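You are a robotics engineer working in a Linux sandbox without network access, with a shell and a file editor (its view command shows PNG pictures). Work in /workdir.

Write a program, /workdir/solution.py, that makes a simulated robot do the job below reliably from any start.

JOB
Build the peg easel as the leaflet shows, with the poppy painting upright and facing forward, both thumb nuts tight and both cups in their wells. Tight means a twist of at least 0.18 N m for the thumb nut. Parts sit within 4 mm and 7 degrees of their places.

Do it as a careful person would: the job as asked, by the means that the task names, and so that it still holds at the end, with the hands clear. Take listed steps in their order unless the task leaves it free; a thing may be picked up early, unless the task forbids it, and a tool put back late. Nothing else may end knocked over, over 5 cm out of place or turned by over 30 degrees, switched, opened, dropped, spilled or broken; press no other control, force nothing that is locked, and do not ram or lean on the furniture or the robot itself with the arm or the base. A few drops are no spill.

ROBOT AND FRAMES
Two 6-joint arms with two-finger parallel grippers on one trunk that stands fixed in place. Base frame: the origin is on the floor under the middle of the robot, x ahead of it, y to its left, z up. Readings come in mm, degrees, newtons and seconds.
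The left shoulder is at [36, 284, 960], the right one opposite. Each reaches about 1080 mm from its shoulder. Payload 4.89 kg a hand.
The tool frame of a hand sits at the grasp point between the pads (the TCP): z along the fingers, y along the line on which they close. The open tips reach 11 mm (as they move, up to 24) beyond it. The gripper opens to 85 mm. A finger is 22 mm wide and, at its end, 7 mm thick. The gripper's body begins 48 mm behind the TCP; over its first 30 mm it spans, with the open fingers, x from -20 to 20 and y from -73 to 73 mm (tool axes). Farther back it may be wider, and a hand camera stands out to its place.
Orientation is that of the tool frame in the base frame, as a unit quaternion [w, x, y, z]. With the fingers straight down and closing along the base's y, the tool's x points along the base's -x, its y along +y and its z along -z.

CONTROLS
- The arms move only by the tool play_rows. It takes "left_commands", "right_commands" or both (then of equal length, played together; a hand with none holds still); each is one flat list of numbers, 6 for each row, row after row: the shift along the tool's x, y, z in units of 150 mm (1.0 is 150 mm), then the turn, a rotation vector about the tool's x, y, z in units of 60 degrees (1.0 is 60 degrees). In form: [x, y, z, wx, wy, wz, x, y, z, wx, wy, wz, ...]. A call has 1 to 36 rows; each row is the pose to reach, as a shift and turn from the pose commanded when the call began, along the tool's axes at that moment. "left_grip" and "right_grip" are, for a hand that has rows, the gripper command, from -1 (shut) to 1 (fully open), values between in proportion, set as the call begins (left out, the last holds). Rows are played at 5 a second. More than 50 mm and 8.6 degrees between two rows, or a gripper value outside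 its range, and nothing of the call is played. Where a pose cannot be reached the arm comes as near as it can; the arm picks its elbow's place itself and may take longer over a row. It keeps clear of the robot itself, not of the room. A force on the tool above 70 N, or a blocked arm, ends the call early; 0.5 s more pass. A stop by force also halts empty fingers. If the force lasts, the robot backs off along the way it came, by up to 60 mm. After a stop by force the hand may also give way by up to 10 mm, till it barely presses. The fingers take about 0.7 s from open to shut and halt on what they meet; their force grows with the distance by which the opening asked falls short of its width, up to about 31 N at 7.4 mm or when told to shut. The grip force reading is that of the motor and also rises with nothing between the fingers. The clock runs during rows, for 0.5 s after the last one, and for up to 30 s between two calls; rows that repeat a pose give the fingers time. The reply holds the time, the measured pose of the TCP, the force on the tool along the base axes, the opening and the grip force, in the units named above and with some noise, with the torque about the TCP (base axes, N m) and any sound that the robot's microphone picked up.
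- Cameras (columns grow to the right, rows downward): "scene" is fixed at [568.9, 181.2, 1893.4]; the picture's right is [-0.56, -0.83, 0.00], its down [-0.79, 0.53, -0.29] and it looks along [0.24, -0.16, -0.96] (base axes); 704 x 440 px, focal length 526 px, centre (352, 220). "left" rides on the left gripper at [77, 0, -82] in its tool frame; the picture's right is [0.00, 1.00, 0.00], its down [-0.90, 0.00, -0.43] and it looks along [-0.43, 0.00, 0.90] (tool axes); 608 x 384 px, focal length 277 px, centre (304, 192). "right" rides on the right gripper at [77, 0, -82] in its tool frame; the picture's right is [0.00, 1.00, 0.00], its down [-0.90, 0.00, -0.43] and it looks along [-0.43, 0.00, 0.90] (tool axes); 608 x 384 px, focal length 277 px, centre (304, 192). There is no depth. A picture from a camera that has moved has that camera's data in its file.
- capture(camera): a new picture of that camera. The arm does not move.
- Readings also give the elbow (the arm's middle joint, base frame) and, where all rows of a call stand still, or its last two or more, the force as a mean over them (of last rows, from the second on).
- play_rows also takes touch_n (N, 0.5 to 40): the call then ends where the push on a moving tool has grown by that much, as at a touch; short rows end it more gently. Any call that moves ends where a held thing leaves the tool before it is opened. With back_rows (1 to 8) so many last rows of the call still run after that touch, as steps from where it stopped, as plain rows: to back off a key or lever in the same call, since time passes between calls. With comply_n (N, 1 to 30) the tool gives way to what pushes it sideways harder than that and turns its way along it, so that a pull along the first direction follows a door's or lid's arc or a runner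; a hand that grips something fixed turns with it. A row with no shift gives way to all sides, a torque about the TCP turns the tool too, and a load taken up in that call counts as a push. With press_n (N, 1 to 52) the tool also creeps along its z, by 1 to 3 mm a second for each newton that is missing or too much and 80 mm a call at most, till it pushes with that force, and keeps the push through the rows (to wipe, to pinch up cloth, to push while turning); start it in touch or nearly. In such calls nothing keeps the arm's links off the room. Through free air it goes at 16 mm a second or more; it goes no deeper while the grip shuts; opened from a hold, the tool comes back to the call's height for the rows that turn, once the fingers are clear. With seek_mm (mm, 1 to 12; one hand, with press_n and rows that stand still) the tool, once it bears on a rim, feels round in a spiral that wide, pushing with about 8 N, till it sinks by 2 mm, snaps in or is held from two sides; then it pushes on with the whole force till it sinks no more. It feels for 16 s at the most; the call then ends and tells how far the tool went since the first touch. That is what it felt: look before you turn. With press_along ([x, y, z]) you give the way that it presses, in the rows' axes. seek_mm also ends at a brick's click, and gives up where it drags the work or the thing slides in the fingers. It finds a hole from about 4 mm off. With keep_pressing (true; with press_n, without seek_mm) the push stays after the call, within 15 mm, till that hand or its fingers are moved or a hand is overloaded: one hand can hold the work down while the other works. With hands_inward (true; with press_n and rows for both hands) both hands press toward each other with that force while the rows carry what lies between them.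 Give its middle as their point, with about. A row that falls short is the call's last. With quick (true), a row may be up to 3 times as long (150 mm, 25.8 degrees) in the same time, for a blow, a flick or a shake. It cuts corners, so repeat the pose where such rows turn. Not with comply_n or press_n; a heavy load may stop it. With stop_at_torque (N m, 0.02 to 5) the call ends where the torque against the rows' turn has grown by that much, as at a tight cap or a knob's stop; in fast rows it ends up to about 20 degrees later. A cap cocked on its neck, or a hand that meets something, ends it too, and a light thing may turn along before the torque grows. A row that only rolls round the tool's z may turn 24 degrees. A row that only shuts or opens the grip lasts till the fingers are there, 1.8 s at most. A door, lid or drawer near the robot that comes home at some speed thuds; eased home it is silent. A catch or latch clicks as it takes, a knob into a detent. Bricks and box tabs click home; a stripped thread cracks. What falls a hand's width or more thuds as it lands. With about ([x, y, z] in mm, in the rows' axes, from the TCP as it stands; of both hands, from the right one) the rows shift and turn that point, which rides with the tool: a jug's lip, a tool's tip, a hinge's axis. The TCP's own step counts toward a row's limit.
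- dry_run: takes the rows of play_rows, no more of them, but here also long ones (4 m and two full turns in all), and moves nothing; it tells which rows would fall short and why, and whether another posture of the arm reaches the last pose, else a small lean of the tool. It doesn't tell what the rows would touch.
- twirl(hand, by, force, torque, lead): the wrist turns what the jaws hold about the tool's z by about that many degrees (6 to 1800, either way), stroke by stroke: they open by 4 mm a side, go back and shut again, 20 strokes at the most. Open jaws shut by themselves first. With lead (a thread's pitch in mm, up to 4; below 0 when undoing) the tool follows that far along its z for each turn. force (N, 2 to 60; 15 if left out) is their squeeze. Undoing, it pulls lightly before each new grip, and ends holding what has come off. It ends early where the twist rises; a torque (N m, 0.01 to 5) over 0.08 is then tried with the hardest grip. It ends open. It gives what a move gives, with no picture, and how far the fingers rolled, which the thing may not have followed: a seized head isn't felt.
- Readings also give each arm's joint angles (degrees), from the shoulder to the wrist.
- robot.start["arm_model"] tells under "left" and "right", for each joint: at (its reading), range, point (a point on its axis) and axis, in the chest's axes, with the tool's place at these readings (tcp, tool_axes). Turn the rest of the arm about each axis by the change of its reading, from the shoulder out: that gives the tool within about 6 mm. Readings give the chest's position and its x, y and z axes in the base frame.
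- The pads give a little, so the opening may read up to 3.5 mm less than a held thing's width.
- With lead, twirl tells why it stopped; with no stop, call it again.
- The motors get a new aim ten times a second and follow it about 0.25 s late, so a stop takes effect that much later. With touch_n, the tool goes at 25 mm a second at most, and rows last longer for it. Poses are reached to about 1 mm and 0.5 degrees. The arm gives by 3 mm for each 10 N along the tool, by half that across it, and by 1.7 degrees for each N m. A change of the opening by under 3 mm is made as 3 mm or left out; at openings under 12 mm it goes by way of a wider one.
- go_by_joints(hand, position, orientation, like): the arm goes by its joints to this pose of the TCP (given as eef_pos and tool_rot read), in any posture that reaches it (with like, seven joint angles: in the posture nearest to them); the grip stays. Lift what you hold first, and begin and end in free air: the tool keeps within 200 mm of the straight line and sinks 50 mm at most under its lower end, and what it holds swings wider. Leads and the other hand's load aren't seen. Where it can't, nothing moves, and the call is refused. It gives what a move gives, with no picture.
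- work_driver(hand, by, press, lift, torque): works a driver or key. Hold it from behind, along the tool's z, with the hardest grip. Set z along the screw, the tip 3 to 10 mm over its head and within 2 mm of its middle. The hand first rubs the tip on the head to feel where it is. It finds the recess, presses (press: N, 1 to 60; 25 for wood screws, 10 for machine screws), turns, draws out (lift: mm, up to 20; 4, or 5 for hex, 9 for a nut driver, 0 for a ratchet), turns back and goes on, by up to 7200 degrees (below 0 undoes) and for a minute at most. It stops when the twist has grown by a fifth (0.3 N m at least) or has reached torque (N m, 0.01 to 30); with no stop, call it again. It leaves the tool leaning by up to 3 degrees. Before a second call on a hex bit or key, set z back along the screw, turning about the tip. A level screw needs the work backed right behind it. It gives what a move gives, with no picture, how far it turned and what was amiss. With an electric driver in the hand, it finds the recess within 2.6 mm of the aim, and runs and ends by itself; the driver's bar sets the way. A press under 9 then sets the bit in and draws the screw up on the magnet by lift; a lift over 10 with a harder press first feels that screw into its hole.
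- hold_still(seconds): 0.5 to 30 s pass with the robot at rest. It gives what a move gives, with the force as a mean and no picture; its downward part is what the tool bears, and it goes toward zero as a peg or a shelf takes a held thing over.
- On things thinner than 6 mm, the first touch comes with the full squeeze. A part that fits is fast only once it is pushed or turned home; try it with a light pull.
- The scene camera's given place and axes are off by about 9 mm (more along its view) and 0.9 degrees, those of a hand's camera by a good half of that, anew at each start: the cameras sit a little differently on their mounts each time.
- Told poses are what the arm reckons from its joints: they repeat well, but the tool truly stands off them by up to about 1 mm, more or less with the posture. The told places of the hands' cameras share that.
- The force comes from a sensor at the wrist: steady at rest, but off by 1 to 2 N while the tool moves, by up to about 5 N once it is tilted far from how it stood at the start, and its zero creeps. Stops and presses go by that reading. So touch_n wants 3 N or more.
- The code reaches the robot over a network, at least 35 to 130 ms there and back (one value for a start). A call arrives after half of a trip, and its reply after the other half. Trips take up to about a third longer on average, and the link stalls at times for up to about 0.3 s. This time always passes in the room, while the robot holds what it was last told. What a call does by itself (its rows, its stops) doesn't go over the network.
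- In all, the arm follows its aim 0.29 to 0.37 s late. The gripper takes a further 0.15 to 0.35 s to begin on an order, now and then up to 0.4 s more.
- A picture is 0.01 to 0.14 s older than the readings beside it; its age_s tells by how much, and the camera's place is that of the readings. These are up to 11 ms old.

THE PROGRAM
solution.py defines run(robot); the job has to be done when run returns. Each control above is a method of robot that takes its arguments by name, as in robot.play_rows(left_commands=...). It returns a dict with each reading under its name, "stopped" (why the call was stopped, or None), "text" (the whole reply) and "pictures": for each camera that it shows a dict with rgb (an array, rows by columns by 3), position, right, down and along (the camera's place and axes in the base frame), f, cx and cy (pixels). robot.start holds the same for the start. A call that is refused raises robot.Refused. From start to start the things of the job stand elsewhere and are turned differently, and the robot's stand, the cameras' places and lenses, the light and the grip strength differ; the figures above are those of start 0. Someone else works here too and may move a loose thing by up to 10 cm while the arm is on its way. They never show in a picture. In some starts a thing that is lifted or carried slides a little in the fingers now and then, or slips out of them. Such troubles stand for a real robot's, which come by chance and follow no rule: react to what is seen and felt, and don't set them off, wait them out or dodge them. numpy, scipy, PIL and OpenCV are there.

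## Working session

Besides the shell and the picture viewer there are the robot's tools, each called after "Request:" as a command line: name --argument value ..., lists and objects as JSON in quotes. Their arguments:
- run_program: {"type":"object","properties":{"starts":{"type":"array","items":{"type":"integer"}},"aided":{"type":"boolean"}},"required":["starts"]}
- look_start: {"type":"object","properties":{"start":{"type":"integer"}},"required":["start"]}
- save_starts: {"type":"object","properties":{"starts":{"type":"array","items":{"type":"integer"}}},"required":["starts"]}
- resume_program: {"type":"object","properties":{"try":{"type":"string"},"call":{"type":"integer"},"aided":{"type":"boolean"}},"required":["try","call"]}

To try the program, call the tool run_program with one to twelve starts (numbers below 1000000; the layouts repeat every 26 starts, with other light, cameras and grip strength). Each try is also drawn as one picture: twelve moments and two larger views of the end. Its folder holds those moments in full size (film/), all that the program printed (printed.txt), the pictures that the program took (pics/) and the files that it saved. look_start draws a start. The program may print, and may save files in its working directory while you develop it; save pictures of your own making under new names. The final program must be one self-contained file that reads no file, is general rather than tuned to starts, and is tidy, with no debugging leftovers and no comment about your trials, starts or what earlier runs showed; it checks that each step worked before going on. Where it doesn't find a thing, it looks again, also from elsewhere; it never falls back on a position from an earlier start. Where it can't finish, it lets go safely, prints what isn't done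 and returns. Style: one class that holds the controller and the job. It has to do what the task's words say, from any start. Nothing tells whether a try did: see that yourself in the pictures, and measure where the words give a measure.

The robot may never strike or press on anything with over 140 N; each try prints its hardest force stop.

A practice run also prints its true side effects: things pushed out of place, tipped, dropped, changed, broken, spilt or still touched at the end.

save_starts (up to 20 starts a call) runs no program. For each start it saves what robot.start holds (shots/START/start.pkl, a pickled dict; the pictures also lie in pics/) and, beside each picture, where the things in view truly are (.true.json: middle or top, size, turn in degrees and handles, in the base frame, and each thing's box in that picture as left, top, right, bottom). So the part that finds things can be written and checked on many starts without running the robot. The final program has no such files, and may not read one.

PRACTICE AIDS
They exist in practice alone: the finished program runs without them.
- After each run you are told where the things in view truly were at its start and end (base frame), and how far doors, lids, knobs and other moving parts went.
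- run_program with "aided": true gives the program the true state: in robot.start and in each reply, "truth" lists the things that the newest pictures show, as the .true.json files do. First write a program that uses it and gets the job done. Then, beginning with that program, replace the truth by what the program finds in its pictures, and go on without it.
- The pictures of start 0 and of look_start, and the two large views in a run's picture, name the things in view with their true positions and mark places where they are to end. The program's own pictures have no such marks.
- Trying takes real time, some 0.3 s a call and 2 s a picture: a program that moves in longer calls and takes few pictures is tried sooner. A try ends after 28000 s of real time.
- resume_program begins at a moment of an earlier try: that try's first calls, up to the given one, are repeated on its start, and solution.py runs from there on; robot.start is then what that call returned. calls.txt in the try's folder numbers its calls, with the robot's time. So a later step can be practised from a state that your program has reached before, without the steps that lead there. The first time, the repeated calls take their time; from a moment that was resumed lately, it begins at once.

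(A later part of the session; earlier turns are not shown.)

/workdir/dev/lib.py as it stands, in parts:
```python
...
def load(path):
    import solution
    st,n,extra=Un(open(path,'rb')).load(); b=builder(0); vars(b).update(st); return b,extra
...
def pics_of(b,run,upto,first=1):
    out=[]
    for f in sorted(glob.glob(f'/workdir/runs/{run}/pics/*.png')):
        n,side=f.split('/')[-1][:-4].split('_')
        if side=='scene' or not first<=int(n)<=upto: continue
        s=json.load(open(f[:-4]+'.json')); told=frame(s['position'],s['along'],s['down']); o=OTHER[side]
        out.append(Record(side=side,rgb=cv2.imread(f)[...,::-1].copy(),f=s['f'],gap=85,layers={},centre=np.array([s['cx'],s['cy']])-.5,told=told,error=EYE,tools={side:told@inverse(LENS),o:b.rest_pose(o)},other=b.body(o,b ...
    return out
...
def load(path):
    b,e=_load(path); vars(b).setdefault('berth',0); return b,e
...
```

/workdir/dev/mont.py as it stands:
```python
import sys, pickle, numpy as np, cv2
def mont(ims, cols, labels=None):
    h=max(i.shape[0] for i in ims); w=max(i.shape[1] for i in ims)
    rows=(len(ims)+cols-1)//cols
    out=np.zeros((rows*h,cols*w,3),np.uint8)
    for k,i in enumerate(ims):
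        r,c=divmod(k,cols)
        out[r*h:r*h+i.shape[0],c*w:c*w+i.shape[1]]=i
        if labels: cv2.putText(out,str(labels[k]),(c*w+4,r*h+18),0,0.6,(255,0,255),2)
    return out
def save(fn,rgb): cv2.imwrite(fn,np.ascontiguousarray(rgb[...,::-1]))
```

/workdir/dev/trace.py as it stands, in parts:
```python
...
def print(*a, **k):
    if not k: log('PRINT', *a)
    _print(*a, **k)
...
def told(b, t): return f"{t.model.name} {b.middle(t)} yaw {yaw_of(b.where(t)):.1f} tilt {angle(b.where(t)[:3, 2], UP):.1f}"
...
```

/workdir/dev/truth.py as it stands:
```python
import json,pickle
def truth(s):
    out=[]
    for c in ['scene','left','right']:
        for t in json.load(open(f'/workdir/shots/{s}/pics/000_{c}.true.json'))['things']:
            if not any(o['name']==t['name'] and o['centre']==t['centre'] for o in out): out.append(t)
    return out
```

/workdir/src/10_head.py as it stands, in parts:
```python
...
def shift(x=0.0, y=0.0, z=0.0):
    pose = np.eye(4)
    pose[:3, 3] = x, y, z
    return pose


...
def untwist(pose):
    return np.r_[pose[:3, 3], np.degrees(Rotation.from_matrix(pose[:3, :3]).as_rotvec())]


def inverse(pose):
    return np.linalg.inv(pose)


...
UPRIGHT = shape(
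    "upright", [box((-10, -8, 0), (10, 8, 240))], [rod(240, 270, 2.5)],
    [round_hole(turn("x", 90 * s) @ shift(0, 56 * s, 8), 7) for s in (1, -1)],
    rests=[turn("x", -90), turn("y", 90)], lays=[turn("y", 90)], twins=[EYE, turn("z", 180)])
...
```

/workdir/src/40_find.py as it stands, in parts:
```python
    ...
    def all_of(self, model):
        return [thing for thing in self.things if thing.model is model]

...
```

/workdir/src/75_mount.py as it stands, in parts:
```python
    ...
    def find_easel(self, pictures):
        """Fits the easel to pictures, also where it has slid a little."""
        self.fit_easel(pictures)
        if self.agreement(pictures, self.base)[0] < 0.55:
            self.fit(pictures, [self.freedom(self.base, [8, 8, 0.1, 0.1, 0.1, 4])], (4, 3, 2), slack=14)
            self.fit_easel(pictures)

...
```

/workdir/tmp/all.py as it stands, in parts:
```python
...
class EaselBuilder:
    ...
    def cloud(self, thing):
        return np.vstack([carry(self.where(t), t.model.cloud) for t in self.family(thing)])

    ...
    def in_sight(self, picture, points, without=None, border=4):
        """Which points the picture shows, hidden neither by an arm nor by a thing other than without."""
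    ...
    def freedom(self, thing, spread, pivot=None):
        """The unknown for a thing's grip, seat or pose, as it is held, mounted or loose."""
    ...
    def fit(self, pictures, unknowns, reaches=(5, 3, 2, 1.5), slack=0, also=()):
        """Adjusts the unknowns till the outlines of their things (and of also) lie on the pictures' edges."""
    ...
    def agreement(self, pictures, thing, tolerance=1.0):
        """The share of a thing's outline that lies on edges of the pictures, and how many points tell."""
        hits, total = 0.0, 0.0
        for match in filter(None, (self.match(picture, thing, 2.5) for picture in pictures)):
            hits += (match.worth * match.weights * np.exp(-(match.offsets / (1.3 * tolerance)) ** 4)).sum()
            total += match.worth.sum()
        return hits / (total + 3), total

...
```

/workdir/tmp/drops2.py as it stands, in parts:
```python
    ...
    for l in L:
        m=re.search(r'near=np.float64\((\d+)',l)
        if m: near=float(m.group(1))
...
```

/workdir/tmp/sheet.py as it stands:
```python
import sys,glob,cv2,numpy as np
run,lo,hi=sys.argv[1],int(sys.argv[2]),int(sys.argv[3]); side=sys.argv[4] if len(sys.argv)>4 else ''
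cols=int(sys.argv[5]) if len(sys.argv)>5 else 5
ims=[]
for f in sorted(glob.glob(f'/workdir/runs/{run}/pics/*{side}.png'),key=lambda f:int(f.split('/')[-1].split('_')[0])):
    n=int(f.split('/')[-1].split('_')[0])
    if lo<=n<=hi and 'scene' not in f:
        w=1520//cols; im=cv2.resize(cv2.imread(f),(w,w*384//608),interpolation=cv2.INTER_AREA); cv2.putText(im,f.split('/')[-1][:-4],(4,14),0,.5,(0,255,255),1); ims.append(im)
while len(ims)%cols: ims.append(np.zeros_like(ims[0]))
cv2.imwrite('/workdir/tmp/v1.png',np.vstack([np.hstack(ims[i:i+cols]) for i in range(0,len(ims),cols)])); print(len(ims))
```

```bash
cd /workdir; cat src/50_look.py
```

```text
    # ------------------------------------------------------------ looking

    def survey(self, jitter):
        """Pictures of the whole table from both hands."""
        views = [(800, 440, 330, -10, 8), (840, 280, 300, -80, 5), (830, 40, 320, -70, -12),
                 (810, 60, 320, 0, 0), (820, 90, 290, 100, 8), (800, 300, 320, 70, 12)]
        pictures = []
        for side, sign in SIDES.items():
            if self.held[side]:
                continue
            self.park_other(side)
            for view in views:
                x, y, distance, yaw, pitch = view + jitter * self.random.normal(size=5) * [30, 40, 15, 15, 5]
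                pose = turn("z", yaw * sign) @ turn("y", pitch) @ DOWN
                pose = shift(*[x, y * sign, self.table.height] - carry(pose @ LENS, [0, -36, distance + 10])) @ pose
                if self.route(side, pose) is not None:
                    self.travel(side, pose, gap=85)
                    pictures.append(self.capture(side))
        return pictures

    def calibrate(self, pictures, things, reaches, slack=0):
        """Fits how the cameras sit on the hands together with the poses of things."""
        unknowns = [self.unknown(self.mount, side, [5, 5, 6, 0.6, 0.6, 0.6]) for side in SIDES]
        for thing in things:
            flat = thing.model is BASE or thing.model is BOARD
            unknowns.append(self.freedom(thing, [10, 10, 0.05, 0.05, 0.05, 5] if flat else [3, 3, 2, 2, 2, 2]))
        self.fit(pictures, unknowns, reaches, slack)

    def find_base(self, pictures):
        """Finds the base, and with it roughly how the cameras sit on the hands."""
        for pose in self.outline_guesses(BASE, BASE.rests[0], pictures, self.window(), 3):
            base, self.mount = self.new_thing(BASE, pose), {side: EYE for side in SIDES}
            self.calibrate(pictures, [base], (4, 4, 3, 2, 1.5, 1.5), slack=14)
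            if self.likeness(pictures, base) > self.enough(BASE):
                self.base, self.things = base, [base]
                return

    def sharpen(self, pictures):
        """Calibrates the cameras on all large things that are known, and then takes out each picture's own drift."""
        things, drifts = [t for t in self.things if t.model.colour in ("wood", "board")], self.drifts(pictures)
        self.calibrate(pictures, things, (3, 2, 1.5))
        self.fit(pictures, drifts, (3, 2, 1.5), also=things)

    def find_edges(self, pictures):
        """Finds the table's near edge, and the foot of the leaflet behind the boards."""
        boards = np.mean([board.pose[0, 3] for board in self.all_of(BOARD)])
        grid = self.grid(((boards - 290, -500), (boards - 165, 500)), 2.0)
        edges = self.slopes_from_above(pictures, "canvas", grid, self.table.height).real.mean(1)
        self.table.near, self.table.far = grid[0][np.argmax(edges), 0], boards + 170

    def window(self, beyond=0):
        """The corners of the part of the table on which things are looked for."""
        near, far = self.table.near or 600, self.table.far or 1060
        return np.array([(near, -590 - beyond), (far + beyond, 590 + beyond)])

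    def find_all(self, model, count, pictures):
        """Adds things of a model to the known ones, till there are count of them."""
        rests = model.rests if self.doubt else model.rests[:1]
        for likeness, thing in self.search(model, pictures, self.window(), rests, 3 + 2 * count + self.doubt):
            if likeness > self.enough(model) and len(self.all_of(model)) < count and not self.crowded(thing):
                self.things.append(thing)
        if model is BOARD and len(self.all_of(model)) == count:
            self.sharpen(pictures)
            self.find_edges(pictures)

    def take_stock(self):
        """Finds the table's edge and every part, looking again from other places for what is missing."""
        pictures = self.survey(jitter=False)
        self.trim_cameras(pictures)
        self.balance_cameras(pictures)
        for self.doubt in range(4):
            if self.doubt:
                pictures += self.survey(jitter=True)
            if self.base:
                self.sharpen(pictures)
            else:
                self.find_base(pictures)
            for model, count in STOCK:
                if self.base and len(self.all_of(model)) < count:
                    self.find_all(model, count, pictures)
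            missing = [model.name for model, count in STOCK if len(self.all_of(model)) < count]
            if not missing:
                break
        else:
            raise Setback("not found: " + ", ".join(missing))
        self.sharpen(pictures)
        self.things.append(self.new_thing(RACK, self.all_of(PAINTING)[0].pose))

    def vantage(self, side, points, distance, slants, taken=(), without=None, coming=()):
        """A tool pose within easy reach that shows the points well, from another side than the eyes taken.

        It keeps clear of the poses that the other tool is coming to.
        """
        centre, other = points.mean(0), np.vstack([self.other_arm(side, pose) for pose in [None, *coming]])
        balls = self.body(OTHER[side], self.aim[OTHER[side]], self.gap(OTHER[side]))
        things = [(t.model, self.where(t)) for t in self.things if t is not without]
        rolls = np.array([turn("z", roll) for roll in range(0, 360, 30)])
        poses, costs = [], []
        for slant, azimuth in product({*slants, min(slants) - 15}, range(0, 360, 20)):
            ray = shift(*centre) @ turn("z", azimuth) @ turn("y", 180 - slant)
            alike = sum(max(0, 1 - angle(-ray[:3, 2], before - centre) / 60) for before in taken)
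            for scale in (1, 1.25, 1.6):
                hid = 1 - self.unblocked(carry(ray, [0, 0, -scale * distance]), points, balls, things).mean()
                poses += list(ray @ rolls @ shift(0, 0.12 * scale * distance, -scale * distance) @ inverse(LENS))
                costs += [5 * hid + 4 * alike + 3 * (scale - 1) + 0.7 * (slant not in slants)] * len(rolls)
        joints, spare = self.solve_joints(side, poses)
        effort = length((joints - self.solve_joints(side, self.aim[side])[0]) * [1, 1, 0.6, 0.6, 0.6, 0.3])
        order = [k for k in np.argsort(costs + effort / 100) if spare[k] > 10]
        clear = (poses[k] for k in order if self.free_room(side, poses[k], other, 85) > 14)
        return next((pose for pose in islice(clear, 6) if self.route(side, pose) is not None), None)

    def look_at(self, side, points, distance, count, slants=(20, 35), without=None):
        """Up to count pictures of the points from different sides."""
        pictures = []
        for _ in range(count):
            taken = [picture.told[:3, 3] for picture in pictures]
            pose = self.vantage(side, points, distance, slants, taken, without)
            if pose is None:
                self.park_other(side)
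                pose = self.vantage(side, points, distance, slants, taken, without)
            if pose is None and not pictures and self.park(side):
                pose = self.vantage(side, points, distance, slants, taken, without)
            if pose is not None:
                self.travel(side, pose, gap=85)
                pictures.append(self.capture(side))
        return pictures

    def loose(self):
        return [t for t in self.things if t.seat is None and t.model.grasps and not self.is_held(t)]

    def is_gone(self, pictures, thing):
        """Whether the pictures show a thing's place well, and the thing is not there."""
        shown = sum(self.in_sight(p, carry(thing.pose, thing.model.cloud), thing).mean() for p in pictures
                    if length(p.told[:3, 3] - self.middle(thing)) < 380)
        if shown < 1.3 or self.likeness(pictures, thing) > 0.8 * thing.model.enough:
            return False
        before = thing.pose
        if self.settle(pictures, thing, rough=True) > thing.model.enough:
            return False
        thing.pose = before
        return True

    def lose(self, thing):
        """Books a thing as fallen to the table, to be looked for."""
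        thing.pose, thing.seat = shift(*self.middle(thing)[:2], self.table.height) @ thing.model.rests[0], None
        thing.fell = True
        self.lost.append(thing)

    def free_hand(self, thing):
        """The empty hand that is nearest to a thing."""
        empty = [side for side in SIDES if not self.held[side]]
        return max(empty, key=lambda side: SIDES[side] * (self.middle(thing)[1] - 1))

    def candidates(self, thing, pictures, window, count):
        """Where in the window a known thing may be instead: pairs of likeness and pose, the best first."""
        everything, family = self.things, self.family(thing)
        self.things = [t for t in everything if not any(t is member for member in family)]
        try:
            found = self.search(thing.model, pictures, window, thing.model.rests, count) if pictures else []
            return [(likeness, t.pose) for likeness, t in found if not self.crowded(t)]
        finally:
            self.things = everything

    def find_again(self, thing):
        """Looks for a thing that is missed, round its place and then all over the table; tells whether it has moved."""
        model, centre = thing.model, np.r_[self.middle(thing)[:2], self.table.height + 10]
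        side, distance = self.free_hand(thing), 330 if len(self.family(thing)) == 1 else 470
        around = centre + np.vstack([ring(70, 8)[0], ring(130, 8)[0]])
        pictures = []
        for reach in (150, 1000, 1000):
            if reach < 1000:
                pictures += self.look_at(side, around, distance, 3, (10, 25), thing)
            else:
                pictures += self.survey(jitter=len(pictures) > 3)
            window = np.clip([centre[:2] - reach, centre[:2] + reach], *self.window(90))
            for likeness, pose in self.candidates(thing, pictures, window, 5):
                if likeness > self.enough(model):
                    thing.pose = pose
                    return length((self.middle(thing) - centre)[:2]) > 8
        raise Setback(f"the {model.name} cannot be found")

    def inspect(self, thing, side):
        """Measures a loose thing from close by, and follows up whatever is seen to have been moved."""
        model = thing.model
        for _ in range(3):
            pictures = self.look_at(side, carry(thing.pose, model.cloud[::3]), 165 + 0.7 * model.radius,
                                    3 if model.round else 2, without=thing)
            if model is PAINTING and thing.fell and not self.lies_flat(thing):
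                pictures += self.look_at(side, carry(thing.pose, FIELD), 230, 1, STEEP)
                self.turn_by_motif(pictures, thing)
            others = [t for t in self.loose() if t is not thing and self.is_gone(pictures, t)]
            best = self.unstick(pictures, thing, self.settle(pictures, thing, rough=True))
            if (model.round or self.lies_flat(thing)) and best < 0.8:
                window = self.middle(thing)[:2] + np.array([[-1], [1]]) * (30 if model.round else 70)
                for likeness, pose in self.candidates(thing, pictures, window, 2):
                    if likeness > best:
                        best, thing.pose = likeness, pose
            moved = [self.find_again(other) for other in others + [thing] * int(best < self.enough(model))]
            if best >= self.enough(model) and not any(moved):
                return pictures
        raise Setback(f"the {model.name} cannot be made out")
```

```bash
cd /workdir; export OMP_NUM_THREADS=1 OPENBLAS_NUM_THREADS=1; cat > tmp/pw.py <<'E'
exec(open('/workdir/dev/lib.py').read())
run=sys.argv[1]; ck=sys.argv[2]; lo=int(sys.argv[3])
b,_=load(f'/workdir/runs/{run}/{ck}')
P=pics_of(b,run,9999,lo)
t=b.tasks[5].part; led=b.tasks[4].part; hol=b.tasks[6].part
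for p in P:
    p.told=p.told@b.trim[p.side]
    s=b.in_sight(p,b.cloud(t),t).mean()
    if s<0.25: continue
    base0=b.base.pose; seat0=t.seat
    b.find_easel([p])
    t.seat=b.tasks[5].seat
    b.fit([p],[b.freedom(t,[4,1,1,.5,.5,.5])],(5,4,3,2,1.5),slack=6)
    M=inverse(b.tasks[5].seat)
    print(p.n,p.side,round(s,2),'base',round(b.agreement([p],b.base)[0],2),'pai',untwist(M@t.seat),round(b.agreement([p],t)[0],2))
    if b.agreement([p],b.base)[0]<0.6: b.base.pose=base0
    t.seat=seat0
E
python3 tmp/pw.py 078_start2037 c0598_install.pkl 515
```

```text
1031 left 0.36 base 0.68 pai [ 3.05  0.45  0.19  0.32 -0.12  0.52] 0.94
1033 left 0.35 base 0.77 pai [ 2.77  0.64 -0.56  0.17  0.04  0.13] 0.94
1035 right 0.4 base 0.75 pai [ 4.34  1.36  1.56 -0.25  0.06  0.22] 0.9
527 left 0.46 base 0.86 pai [-2.07 -0.16  2.07 -0.87 -0.18 -0.14] 0.49
535 left 0.43 base 0.71 pai [ 1.5  -0.77 -1.43 -0.16 -0.31  0.26] 0.79
539 left 0.43 base 0.72 pai [-0.81 -0.23 -1.33  0.24  0.35  0.1 ] 0.78
543 left 0.43 base 0.71 pai [-0.43 -1.13  3.39  0.27 -0.16 -0.14] 0.96
551 left 0.3 base 0.95 pai [-2.54  0.03 -0.58 -0.2   0.4  -0.09] 0.91
555 left 0.47 base 0.69 pai [-0.18  0.12 -0.22 -0.43 -0.15 -0.2 ] 0.89
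574 right 0.26 base 0.44 pai [-9.33  2.   -0.05 -0.62 -0.16 -0.74] 0.52
580 right 0.26 base 0.42 pai [ 4.12  1.53 -0.14 -0.85  0.1  -0.54] 0.49
581 left 0.3 base 0.0 pai [-2.8   2.08 -1.22 -0.11  0.07 -0.11] 0.87
587 left 0.35 base 0.64 pai [-0.8   0.37 -0.84 -0.2  -0.11 -0.27] 0.95
590 left 0.35 base 0.64 pai [-1.14  0.19 -0.89 -0.24 -0.03 -0.37] 0.94
596 left 0.29 base 0.92 pai [-2.54 -0.22 -1.05 -0.31  0.38 -0.62] 0.94
602 left 0.49 base 0.69 pai [ 0.    0.27 -1.02 -0.66  0.33 -0.6 ] 0.85
622 left 0.26 base 0.91 pai [-1.13 -0.08  0.04  0.07 -0.07 -0.  ] 0.83
625 left 0.25 base 0.91 pai [-1.3  -0.   -0.    0.12 -0.03  0.04] 0.81
633 left 0.25 base 0.89 pai [-0.59 -0.07  0.11  0.29 -0.27  0.01] 0.76
637 left 0.26 base 0.93 pai [-1.3   0.23  0.18  0.1   0.05  0.07] 0.76
641 left 0.26 base 0.93 pai [-1.05 -0.18 -0.17  0.2  -0.17 -0.05] 0.81
649 left 0.27 base 0.9 pai [-0.88  0.13 -0.35 -0.07  0.05  0.02] 0.89
652 left 0.28 base 0.89 pai [-0.12  0.79 -0.42 -0.37  0.03 -0.17] 0.92
683 right 0.48 base 0.94 pai [ 1.46  0.03  1.   -0.14  0.3  -0.01] 0.9
687 right 0.48 base 0.94 pai [ 1.13  0.56 -0.43 -0.23 -0.3  -0.16] 0.95
691 right 0.48 base 0.94 pai [ 1.82  0.69 -0.76 -0.26 -0.52 -0.14] 0.95
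695 right 0.48 base 0.94 pai [ 1.84  0.7  -0.98 -0.28 -0.55 -0.15] 0.95
699 right 0.48 base 0.93 pai [ 1.61  0.53  0.85 -0.3   0.25 -0.2 ] 0.9
705 right 0.29 base 0.0 pai [-0.2  -0.06 -1.17 -0.18 -0.24  0.31] 0.79
709 right 0.3 base 0.92 pai [ 0.59  0.38 -0.27 -0.21 -0.21 -0.09] 0.82
718 right 0.27 base 0.89 pai [ 0.02  0.79 -0.19 -0.19 -0.11 -0.13] 0.92
719 left 0.34 base 0.94 pai [-2.44  0.36 -0.51 -0.11 -0.11  0.13] 0.84
748 right 0.26 base 0.94 pai [-0.45 -0.4   0.02 -0.32 -0.11  0.06] 0.88
751 right 0.35 base 0.97 pai [ 0.05  0.71  0.26 -0.12 -0.18  0.18] 0.72
755 left 0.39 base 0.89 pai [1.03 1.06 1.78 0.23 0.64 0.42] 0.96
758 left 0.33 base 0.68 pai [-0.66  0.31 -0.4  -0.18 -0.24  0.19] 0.85
761 right 0.5 base 0.85 pai [-1.33 -0.26 -0.8  -0.13 -0.26  0.15] 0.93
763 right 0.39 base 0.84 pai [ 2.99  1.66  0.53 -0.23 -0.16  0.3 ] 0.95
773 right 0.3 base 0.9 pai [-3.63  0.56  0.01 -0.06  0.01  0.06] 0.61
792 right 0.37 base 0.81 pai [ 2.14 -0.37  0.    0.12  0.11  0.26] 0.88
795 right 0.43 base 0.81 pai [ 4.41  2.31  0.35 -0.11  0.12 -0.03] 0.95
821 left 0.29 base 0.94 pai [-1.03  1.01 -0.59  0.14 -0.19  0.19] 0.95
824 left 0.29 base 0.95 pai [-1.68  0.46 -0.48 -0.03  0.42  0.08] 0.93
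830 left 0.29 base 0.95 pai [-1.15  0.95 -0.57  0.15 -0.26  0.14] 0.93
834 left 0.3 base 0.94 pai [-2.2   0.46 -0.57 -0.05  0.5   0.04] 0.91
838 left 0.29 base 0.94 pai [-2.33  0.5  -0.39 -0.03  0.18  0.11] 0.92
842 left 0.3 base 0.94 pai [-0.88  1.08 -0.63  0.27 -0.23  0.15] 0.94
846 left 0.29 base 0.95 pai [-2.14  0.51 -0.6   0.    0.22  0.1 ] 0.88
854 left 0.29 base 0.89 pai [-0.9   0.96 -0.42  0.07 -0.18  0.21] 0.9
857 left 0.26 base 0.64 pai [ 0.39  0.47 -0.41 -0.17 -0.12  0.15] 0.71
866 left 0.25 base 0.87 pai [-0.11  0.76 -0.4  -0.37 -0.07  0.35] 0.88
867 right 0.31 base 0.92 pai [-0.23 -0.75  0.1   0.07  0.04 -1.19] 0.87
896 left 0.25 base 0.88 pai [ 4.35  0.69 -0.25 -0.27 -0.04  0.27] 0.9
899 left 0.34 base 0.83 pai [ 2.47  1.52 -1.12 -0.05  0.34  0.22] 0.83
901 left 0.43 base 0.89 pai [0.1  0.9  1.2  0.26 0.11 0.33] 0.85
903 left 0.48 base 0.84 pai [-0.98  2.76  0.2  -0.21  0.09  0.39] 0.92
914 left 0.34 base 0.94 pai [ 1.02  0.8   0.36  0.   -0.13  0.31] 0.89
933 left 0.43 base 0.81 pai [ 2.21 -0.18 -0.03  0.06 -0.12 -0.05] 0.95
935 left 0.42 base 0.84 pai [-0.81  1.79  0.    0.06 -0.07  0.2 ] 0.94
941 right 0.38 base 0.86 pai [-4.    1.73  1.39  0.22 -0.39 -0.63] 0.83
943 right 0.29 base 0.77 pai [ 5.05  0.06 -0.2   0.19  0.03  0.21] 0.94
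973 left 0.28 base 0.75 pai [-0.08  0.83  0.51  0.27  0.01 -0.47] 0.68
```

```bash
cd /workdir; export OMP_NUM_THREADS=1 OPENBLAS_NUM_THREADS=1; head -c 1500 runs/078_start2037/calls.txt | tail -c 700; echo; cat > tmp/pw.py <<'E'
exec(open('/workdir/dev/lib.py').read())
run=sys.argv[1]; ck=sys.argv[2]; lo=int(sys.argv[3])
b,_=load(f'/workdir/runs/{run}/{ck}')
P=sorted(pics_of(b,run,9999,lo),key=lambda p:p.n)
t=b.tasks[5].part; led=b.tasks[4].part; hol=b.tasks[6].part
for k in (4,5,6,7):
    if b.tasks[k].part: b.tasks[k].part.seat=b.tasks[k].part.meant
for p in P:
    s=b.in_sight(p,b.cloud(t),t).mean()
    if s<0.2: continue
    base0=b.base.pose
    b.find_easel([p])
    ups=b.all_of(UPRIGHT)
    best=[]
    for x0 in (-4,0,4):
        bp=b.base.pose
        t.seat=b.tasks[5].seat@shift(x0)
        b.fit([p],[b.freedom(b.base,[3,3,3,.5,.5,.5]),b.freedom(t,[4,.5,.2,.3,.1,.3])],(4,3,2,1.5),also=[led]+ups)
        best.append((round(b.agreement([p],t)[0],2),round(untwist(inverse(b.tasks[5].seat)@t.seat)[0],1)))
        al=round(b.agreement([p],led)[0],2); b.base.pose=bp
    print(p.n,p.side,round(s,2),'base',round(b.agreement([p],b.base)[0],2),'ledge',al,best)
    if b.agreement([p],b.base)[0]<0.6: b.base.pose=base0
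E
python3 tmp/pw.py 078_start2037 c0598_install.pkl 540 | sed 's/np.float64//g'
```

```text
 105.1 s play_rows
44 106.8 s play_rows
45 107.7 s play_rows
46 109.5 s play_rows
47 111.7 s play_rows
48 113.4 s play_rows
49 115.7 s play_rows
50 117.5 s play_rows
51 117.5 s capture
52 121.4 s play_rows
53 121.4 s capture
54 126.9 s play_rows
55 126.9 s capture
56 131.2 s play_rows
57 132.9 s play_rows
58 133.0 s capture
59 138.2 s play_rows
60 141.6 s play_rows
61 142.5 s play_rows
62 144.2 s play_rows
63 148.2 s play_rows
64 150.6 s play_rows
65 150.6 s capture
66 151.8 s play_rows
67 153.7 s play_rows
68 155.4 s play_rows
69 157.0 s play_rows
70 157.0 s capture
71 160.5 s play_rows
72 163.4 s play_rows
73 163.5 s capture
74 167.7 s play_rows
75 167.8 s capture
76 167.8 s capture
77 169
543 left 0.52 base 0.71 ledge 0.82 [((0.71), (-0.1)), ((0.72), (-0.1)), ((0.6), (2.3))]
551 left 0.32 base 0.94 ledge 0.62 [((0.92), (-1.2)), ((0.91), (-1.1)), ((0.92), (-1.9))]
555 left 0.57 base 0.7 ledge 0.85 [((0.88), (-0.3)), ((0.88), (-0.3)), ((0.88), (-0.3))]
574 right 0.27 base 0.44 ledge 0.18 [((0.24), (-4.0)), ((0.25), (-2.0)), ((0.45), (4.8))]
580 right 0.27 base 0.43 ledge 0.06 [((0.22), (-4.0)), ((0.16), (-0.2)), ((0.44), (4.1))]
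581 left 0.32 base 0.0 ledge 0.75 [((0.82), (-1.9)), ((0.82), (-1.7)), ((0.82), (-1.3))]
586 right 0.23 base 0.4 ledge 0.0 [(0.0, (-4.0)), (0.0, (0.0)), ((0.17), (3.2))]
587 left 0.43 base 0.64 ledge 0.77 [((0.94), (-0.6)), ((0.94), (-0.6)), ((0.39), (5.4))]
590 left 0.43 base 0.64 ledge 0.75 [((0.94), (-0.6)), ((0.94), (-0.6)), ((0.42), (5.9))]
596 left 0.33 base 0.92 ledge 0.74 [((0.9), (-1.1)), ((0.92), (-0.9)), ((0.93), (-0.9))]
602 left 0.57 base 0.7 ledge 0.84 [((0.84), (-0.2)), ((0.84), (-0.2)), ((0.84), (-0.2))]
622 left 0.26 base 0.92 ledge 0.73 [((0.84), (-0.4)), ((0.84), (-0.4)), ((0.28), (4.9))]
625 left 0.27 base 0.92 ledge 0.86 [((0.81), (-0.3)), ((0.82), (-0.2)), ((0.27), (5.9))]
633 left 0.28 base 0.9 ledge 0.83 [((0.4), (-4.1)), ((0.73), (-0.7)), ((0.3), (5.5))]
634 right 0.28 base 0.0 ledge 0.0 [((0.84), (-1.7)), ((0.83), (-1.5)), ((0.63), (2.2))]
637 left 0.27 base 0.9 ledge 0.84 [((0.78), (0.1)), ((0.78), (-0.1)), ((0.28), (5.4))]
638 right 0.28 base 0.0 ledge 0.0 [((0.84), (-1.9)), ((0.83), (-1.7)), ((0.58), (1.6))]
641 left 0.27 base 0.88 ledge 0.71 [((0.81), (-0.5)), ((0.82), (-1.1)), ((0.37), (5.8))]
642 right 0.28 base 0.0 ledge 0.0 [((0.43), (-2.8)), ((0.81), (0.2)), ((0.54), (3.6))]
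649 left 0.28 base 0.9 ledge 0.86 [((0.87), (-0.5)), ((0.87), (-0.5)), ((0.41), (4.2))]
652 left 0.35 base 0.89 ledge 0.8 [((0.94), (0.7)), ((0.94), (0.8)), ((0.94), (0.7))]
683 right 0.61 base 0.94 ledge 0.76 [((0.95), (1.2)), ((0.89), (1.6)), ((0.89), (2.1))]
687 right 0.61 base 0.94 ledge 0.73 [((0.95), (-1.4)), ((0.95), (-1.2)), ((0.89), (0.6))]
691 right 0.61 base 0.94 ledge 0.65 [((0.95), (-1.3)), ((0.95), (-0.0)), ((0.9), (1.0))]
695 right 0.61 base 0.93 ledge 0.67 [((0.95), (-0.4)), ((0.95), (0.2)), ((0.9), (0.7))]
699 right 0.61 base 0.93 ledge 0.67 [((0.95), (-0.1)), ((0.9), (0.7)), ((0.9), (1.1))]
705 right 0.35 base 0.0 ledge 0.76 [((0.76), (-2.8)), ((0.77), (-1.0)), ((0.64), (4.9))]
709 right 0.3 base 0.92 ledge 0.66 [((0.83), (0.5)), ((0.84), (0.5)), ((0.83), (0.5))]
718 right 0.35 base 0.89 ledge 0.9 [((0.92), (0.2)), ((0.92), (0.2)), ((0.92), (0.2))]
719 left 0.48 base 0.95 ledge 0.9 [((0.9), (-0.8)), ((0.9), (-0.8)), ((0.9), (-0.7))]
748 right 0.27 base 0.94 ledge 0.79 [((0.86), (-0.2)), ((0.86), (-0.2)), ((0.79), (8.9))]
751 right 0.33 base 0.97 ledge 0.7 [((0.72), (0.6)), ((0.72), (0.6)), ((0.72), (0.6))]
755 left 0.44 base 0.89 ledge 0.67 [((0.93), (0.8)), ((0.93), (1.3)), ((0.93), (1.7))]
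758 left 0.42 base 0.69 ledge 0.84 [((0.87), (-0.7)), ((0.87), (-0.7)), ((0.51), (5.9))]
761 right 0.56 base 0.85 ledge 0.74 [((0.92), (-2.3)), ((0.93), (-0.4)), ((0.92), (-2.3))]
763 right 0.48 base 0.83 ledge 0.87 [((0.94), (-1.1)), ((0.94), (-1.0)), ((0.94), (-0.8))]
773 right 0.38 base 0.89 ledge 0.77 [((0.69), (0.8)), ((0.7), (0.9)), ((0.74), (4.3))]
792 right 0.47 base 0.81 ledge 0.84 [((0.85), (1.5)), ((0.85), (1.6)), ((0.85), (1.8))]
795 right 0.53 base 0.81 ledge 0.88 [((0.95), (-0.1)), ((0.95), (-0.0)), ((0.95), (0.1))]
821 left 0.3 base 0.95 ledge 0.75 [((0.95), (-1.0)), ((0.95), (-1.2)), ((0.95), (-1.1))]
824 left 0.3 base 0.95 ledge 0.75 [((0.94), (-0.5)), ((0.94), (-0.4)), ((0.93), (-0.4))]
830 left 0.3 base 0.95 ledge 0.67 [((0.92), (-1.8)), ((0.92), (-1.8)), ((0.41), (3.7))]
834 left 0.32 base 0.94 ledge 0.77 [((0.93), (-0.9)), ((0.93), (-0.8)), ((0.92), (-0.8))]
838 left 0.3 base 0.95 ledge 0.69 [((0.91), (-1.4)), ((0.91), (-1.3)), ((0.91), (-1.2))]
842 left 0.31 base 0.94 ledge 0.71 [((0.93), (-1.4)), ((0.93), (-1.4)), ((0.93), (-1.3))]
846 left 0.3 base 0.95 ledge 0.77 [((0.88), (-1.3)), ((0.89), (-1.3)), ((0.89), (-1.2))]
854 left 0.3 base 0.95 ledge 0.55 [((0.9), (-1.0)), ((0.9), (-0.9)), ((0.9), (-0.9))]
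857 left 0.31 base 0.65 ledge 0.86 [((0.76), (-0.0)), ((0.76), (0.0)), ((0.76), (0.0))]
866 left 0.34 base 0.87 ledge 0.84 [((0.92), (-0.3)), ((0.93), (-0.3)), ((0.92), (-0.3))]
867 right 0.37 base 0.92 ledge 0.77 [((0.75), (-2.6)), ((0.86), (-0.0)), ((0.86), (0.4))]
896 left 0.26 base 0.88 ledge 0.81 [(0.0, (-8.3)), ((0.89), (4.3)), ((0.89), (4.4))]
899 left 0.38 base 0.83 ledge 0.61 [((0.55), (-3.6)), ((0.85), (4.8)), ((0.86), (4.8))]
901 left 0.42 base 0.89 ledge 0.75 [((0.93), (0.3)), ((0.93), (0.9)), ((0.93), (1.5))]
903 left 0.56 base 0.84 ledge 0.96 [((0.59), (-6.7)), ((0.9), (4.0)), ((0.95), (3.2))]
914 left 0.48 base 0.94 ledge 0.9 [((0.92), (3.0)), ((0.93), (3.0)), ((0.93), (3.1))]
933 left 0.5 base 0.81 ledge 0.89 [((0.71), (-4.2)), ((0.89), (2.7)), ((0.89), (2.8))]
935 left 0.5 base 0.84 ledge 0.78 [((0.95), (2.9)), ((0.95), (3.0)), ((0.95), (3.2))]
941 right 0.45 base 0.86 ledge 0.65 [((0.89), (-4.3)), ((0.89), (-4.0)), ((0.89), (-3.9))]
943 right 0.41 base 0.77 ledge 0.87 [((0.53), (-2.5)), ((0.53), (-2.5)), ((0.92), (4.9))]
949 right 0.36 base 0.85 ledge 0.84 [((0.94), (3.6)), ((0.94), (4.0)), ((0.94), (4.5))]
973 left 0.38 base 0.75 ledge 0.53 [((0.62), (0.3)), ((0.65), (0.7)), ((0.76), (5.2))]
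1031 left 0.37 base 0.69 ledge 0.59 [((0.94), (2.8)), ((0.94), (2.9)), ((0.94), (3.1))]
1033 left 0.43 base 0.76 ledge 0.71 [((0.95), (3.0)), ((0.95), (3.0)), ((0.95), (3.1))]
1035 right 0.54 base 0.76 ledge 0.56 [((0.52), (-0.7)), ((0.91), (4.0)), ((0.9), (4.0))]
```

```bash
cd /workdir; python3 tmp/sheet.py 078_start2037 857 903 "" 3; sed -n 845,900p runs/078_start2037/calls.txt | tr '\n' ';'; ls runs/078_start2037/film
```

```text
9
845 1790.3 s play_rows;846 1794.4 s play_rows;847 1797.9 s play_rows;848 1799.6 s play_rows;849 1805.1 s play_rows;850 1806.0 s play_rows;851 1808.9 s play_rows;852 1809.0 s capture;853 1809.0 s capture;854 1812.0 s play_rows;855 1813.2 s play_rows;856 1814.9 s play_rows;857 1817.3 s play_rows;858 1818.7 s play_rows;859 1819.8 s play_rows;860 1821.5 s play_rows;861 1823.7 s play_rows;862 1825.2 s play_rows;863 1827.8 s play_rows;864 1829.7 s play_rows;865 1831.4 s play_rows;866 1832.8 s play_rows;867 1834.9 s play_rows;868 1836.6 s play_rows;869 1840.6 s play_rows;870 1843.6 s play_rows;871 1845.2 s play_rows;872 1845.2 s capture;873 1848.5 s play_rows;874 1848.5 s capture;875 1852.9 s play_rows;876 1856.2 s play_rows;877 1858.3 s play_rows;878 1860.5 s play_rows;879 1860.5 s capture;880 1864.9 s play_rows;881 1865.0 s capture;882 1873.3 s play_rows;883 1875.0 s play_rows;884 1875.1 s capture;885 1877.8 s play_rows;886 1880.4 s play_rows;887 1880.4 s capture;888 1883.9 s play_rows;889 1884.0 s capture;890 1887.8 s play_rows;891 1891.8 s play_rows;892 1894.2 s play_rows;893 1894.2 s capture;894 1895.4 s play_rows;895 1897.4 s play_rows;896 1899.1 s play_rows;897 1900.6 s play_rows;898 1900.7 s capture;899 1903.9 s play_rows;900 1906.7 s play_rows;00_0s.png
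01_81s.png
02_116s.png
03_199s.png
04_323s.png
05_509s.png
06_710s.png
07_980s.png
08_1214s.png
09_1498s.png
10_1758s.png
11_2051s.png
```

View /workdir/tmp/v1.png

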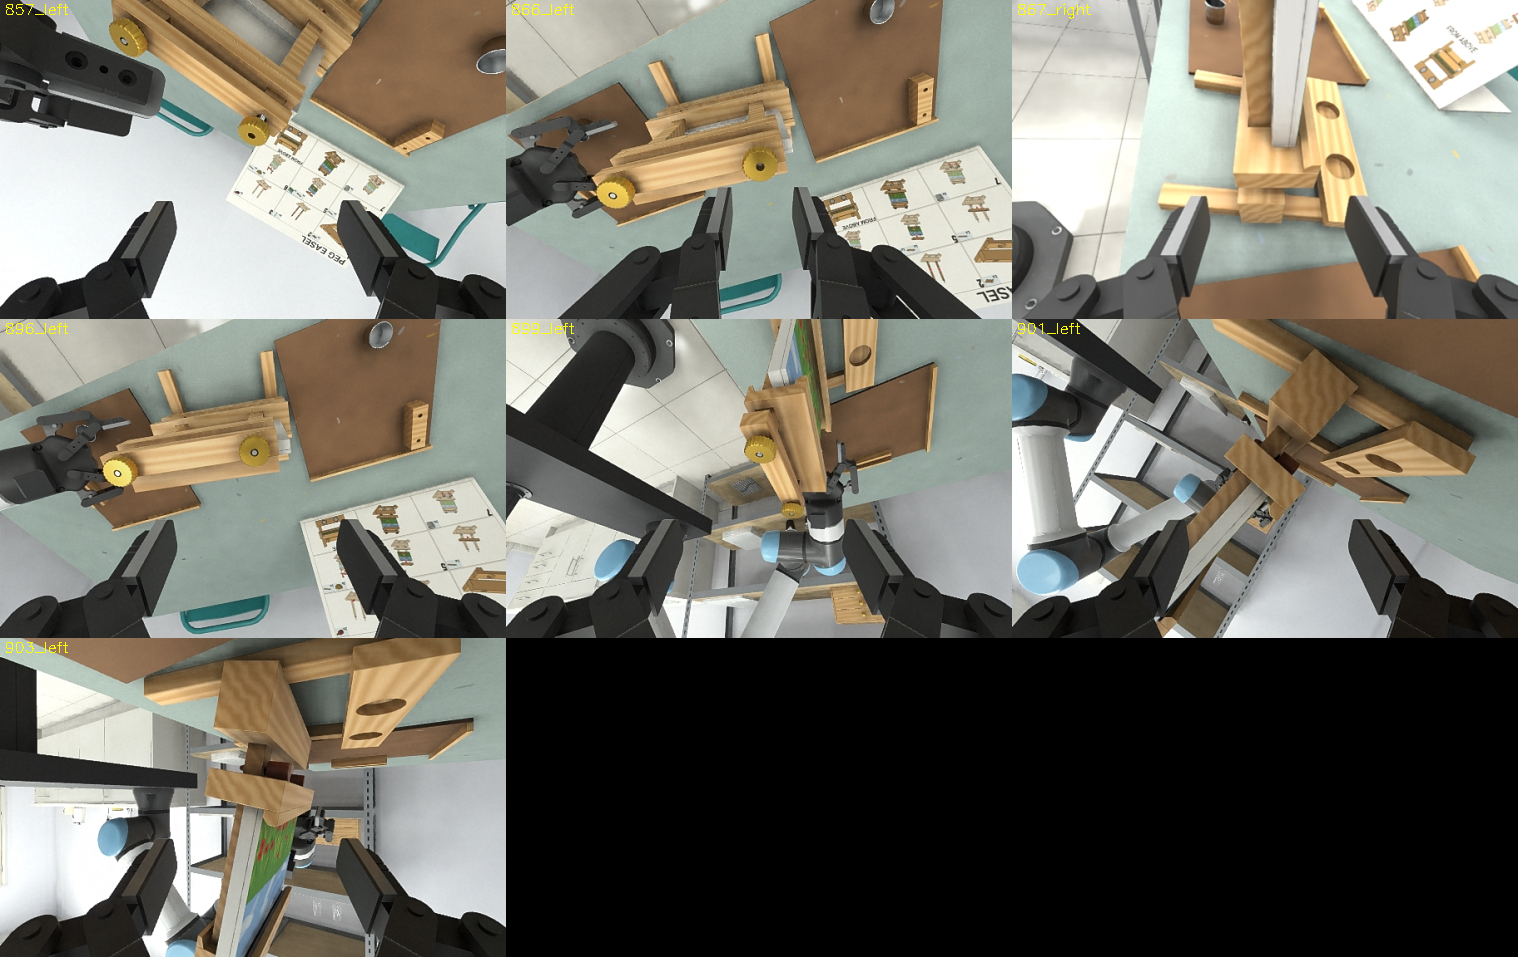

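```bash
cd /workdir; grep -n "EXAMINED peg\|TRUE easel peg\|PULL\|PUSH\|=== \|PRINT\|VERDICT" runs/078_start2032/log.txt | cut -c1-200 | tail -42; echo; grep -n "EXAMINED peg\|TRUE easel peg\|PULL\|PUSH\|=== \|PRINT\|VERDICT" runs/078_start2042/log.txt | cut -c1-200 | tail -28
```

```text
117:[221]     TRUE easel peg [812.0, -62.0, 815.0] -89.0 81 on mast [60.1 -4.  55.7]
118:[221] === install peg t 424.6 real 662
145:[281] EXAMINED peg like 0.74 height 9.8 miss [0.9] lean 1.2 not home
146:[281]     TRUE easel peg [808.0, 57.0, 817.0] -31.0 81 on mast [-59.8 -12.5  55.8]
147:[281]     TRUE easel peg [813.0, -62.0, 815.0] -89.0 81 on mast [59.  -3.5 55.9]
148:[281] PUSH
154:[299] EXAMINED peg like 0.77 height 0.3 miss [0.6] lean 1.5 HOME
155:[299]     TRUE easel peg [820.0, 57.0, 815.0] -63.0 81 on mast [-60.1  -4.1  55.7]
156:[299]     TRUE easel peg [815.0, -62.0, 815.0] -90.0 81 on mast [59.  -4.1 55.7]
157:[299] === move base
179:[341] EXAMINED peg like 0.73 height 2.0 miss [1.2] lean 3.3 HOME
180:[341]     TRUE easel peg [788.0, -28.0, 815.0] 122.0 81 on mast [-58.7  -4.5  55.4]
181:[341]     TRUE easel peg [786.0, 91.0, 816.0] 95.0 81 on mast [60.3 -6.8 55.9]
182:[341] PUSH
190:[357] EXAMINED peg like 0.65 height 0.9 miss [1.8] lean 3.3 HOME
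191:[357]     TRUE easel peg [787.0, -29.0, 815.0] 122.0 81 on mast [-59.5  -4.6  55.6]
192:[357]     TRUE easel peg [783.0, 91.0, 815.0] 95.0 81 on mast [60.6 -5.4 55.5]
197:[361] EXAMINED peg like 0.6 height 0.6 miss [1.8] lean 2.9 HOME
198:[361]     TRUE easel peg [787.0, -29.0, 815.0] 122.0 81 on mast [-60.1  -4.8  55.5]
199:[361]     TRUE easel peg [783.0, 91.0, 815.0] 95.0 81 on mast [60.  -5.8 55.6]
200:[361] === install ledge t 709.3 real 975
238:[405] === install painting t 803.1 real 1087
281:[458] === install holder t 902.1 real 1193
321:[501] === install rail t 975.3 real 1278
364:[546] === install nut t 1051.6 real 1362
469:[681] EXAMINED peg like 0.57 height 0.9 miss [2.2] lean 4.2 HOME
470:[681]     TRUE easel peg [787.0, -29.0, 815.0] 132.0 79 on mast [-58.6  -5.4  55.6]
471:[681]     TRUE easel peg [782.0, 91.0, 815.0] 95.0 82 on mast [61.5 -5.5 55.6]
476:[686] EXAMINED peg like 0.57 height -0.1 miss [1.3] lean 2.5 HOME
477:[686]     TRUE easel peg [787.0, -29.0, 815.0] 132.0 79 on mast [-59.8  -5.8  55.6]
478:[686]     TRUE easel peg [782.0, 91.0, 815.0] 95.0 82 on mast [60.3 -6.4 55.6]
479:[686] === install nut t 1341.2 real 1817
556:[776] EXAMINED peg like 0.59 height 0.5 miss [2.4] lean 4.5 HOME
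557:[776]     TRUE easel peg [786.0, -29.0, 815.0] 132.0 80 on mast [-58.8  -4.8  55.4]
558:[776]     TRUE easel peg [782.0, 91.0, 815.0] 94.0 82 on mast [61.3 -5.4 55.3]
567:[789] EXAMINED peg GONE
568:[789]     TRUE easel peg [786.0, -29.0, 815.0] 132.0 80 on mast [-59.9  -5.2  55.9]
569:[789]     TRUE easel peg [782.0, 91.0, 815.0] 94.0 82 on mast [60.2 -6.1 55.7]
570:[789] === install cup t 1581.9 real 2200
600:[829] === install cup t 1663.4 real 2280
641:[883] PRINT Not done: peg
644:[883] VERDICT OK upr 0.8 | upr 1.1 | peg 1.4 | peg 1.2 | led 0.7 | pai 1.0 | hol 0.6 | rai 1.1 | nut 1.7 | nut 1.2 | cup 1.0 | cup 0.7

180:[379] EXAMINED peg like 0.74 height 0.7 miss [1.3] lean 2.6 HOME
181:[379]     TRUE easel peg [789.0, 51.0, 815.0] 57.0 81 on mast [60.7 -5.5 54.9]
182:[379]     TRUE easel peg [782.0, -69.0, 816.0] 78.0 81 on mast [-59.5  -5.1  56.3]
187:[389] EXAMINED peg like 0.75 height 1.1 miss [1.3] lean 2.8 HOME
188:[389]     TRUE easel peg [789.0, 51.0, 815.0] 57.0 81 on mast [60.6 -4.3 56. ]
189:[389]     TRUE easel peg [782.0, -69.0, 816.0] 78.0 81 on mast [-59.6  -4.4  56.9]
190:[389] === install ledge t 787.9 real 1060
228:[430] === install painting t 873.8 real 1163
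266:[480] === install holder t 972.1 real 1282
307:[530] === install rail t 1063.7 real 1383
353:[583] === install nut t 1152.1 real 1473
445:[703] EXAMINED peg like 0.66 height 0.8 miss [1.1] lean 3.0 HOME
446:[703]     TRUE easel peg [789.0, 50.0, 815.0] 55.0 81 on mast [60.2 -5.  55.2]
447:[703]     TRUE easel peg [784.0, -70.0, 816.0] 79.0 82 on mast [-59.9  -7.1  56.2]
452:[708] EXAMINED peg like 0.6 height 1.0 miss [3.5] lean 3.9 HOME
453:[708]     TRUE easel peg [789.0, 50.0, 815.0] 55.0 81 on mast [59.  -4.2 55.9]
454:[708]     TRUE easel peg [784.0, -70.0, 816.0] 79.0 82 on mast [-61.1  -6.3  56.6]
455:[708] === install nut t 1456.6 real 1941
556:[833] EXAMINED peg like 0.6 height 0.9 miss [1.2] lean 3.8 HOME
557:[833]     TRUE easel peg [789.0, 51.0, 815.0] 52.0 82 on mast [59.9 -5.6 55. ]
558:[833]     TRUE easel peg [783.0, -68.0, 816.0] 79.0 82 on mast [-59.2  -7.4  55.9]
563:[839] EXAMINED peg like 0.61 height 1.0 miss [4.] lean 3.6 HOME
564:[839]     TRUE easel peg [789.0, 51.0, 815.0] 52.0 82 on mast [60.2 -4.4 55.9]
565:[839]     TRUE easel peg [783.0, -68.0, 816.0] 79.0 82 on mast [-59.   -6.4  56.6]
566:[839] === install cup t 1744.2 real 2404
596:[877] === install cup t 1818.2 real 2477
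640:[933] PRINT The easel is built.
643:[933] VERDICT OK upr 1.1 | upr 0.5 | peg 1.0 | peg 3.4 | led 0.6 | pai 1.0 | hol 1.3 | rai 2.7 | nut 0.5 | nut 0.6 | cup 0.9 | cup 1.6
```

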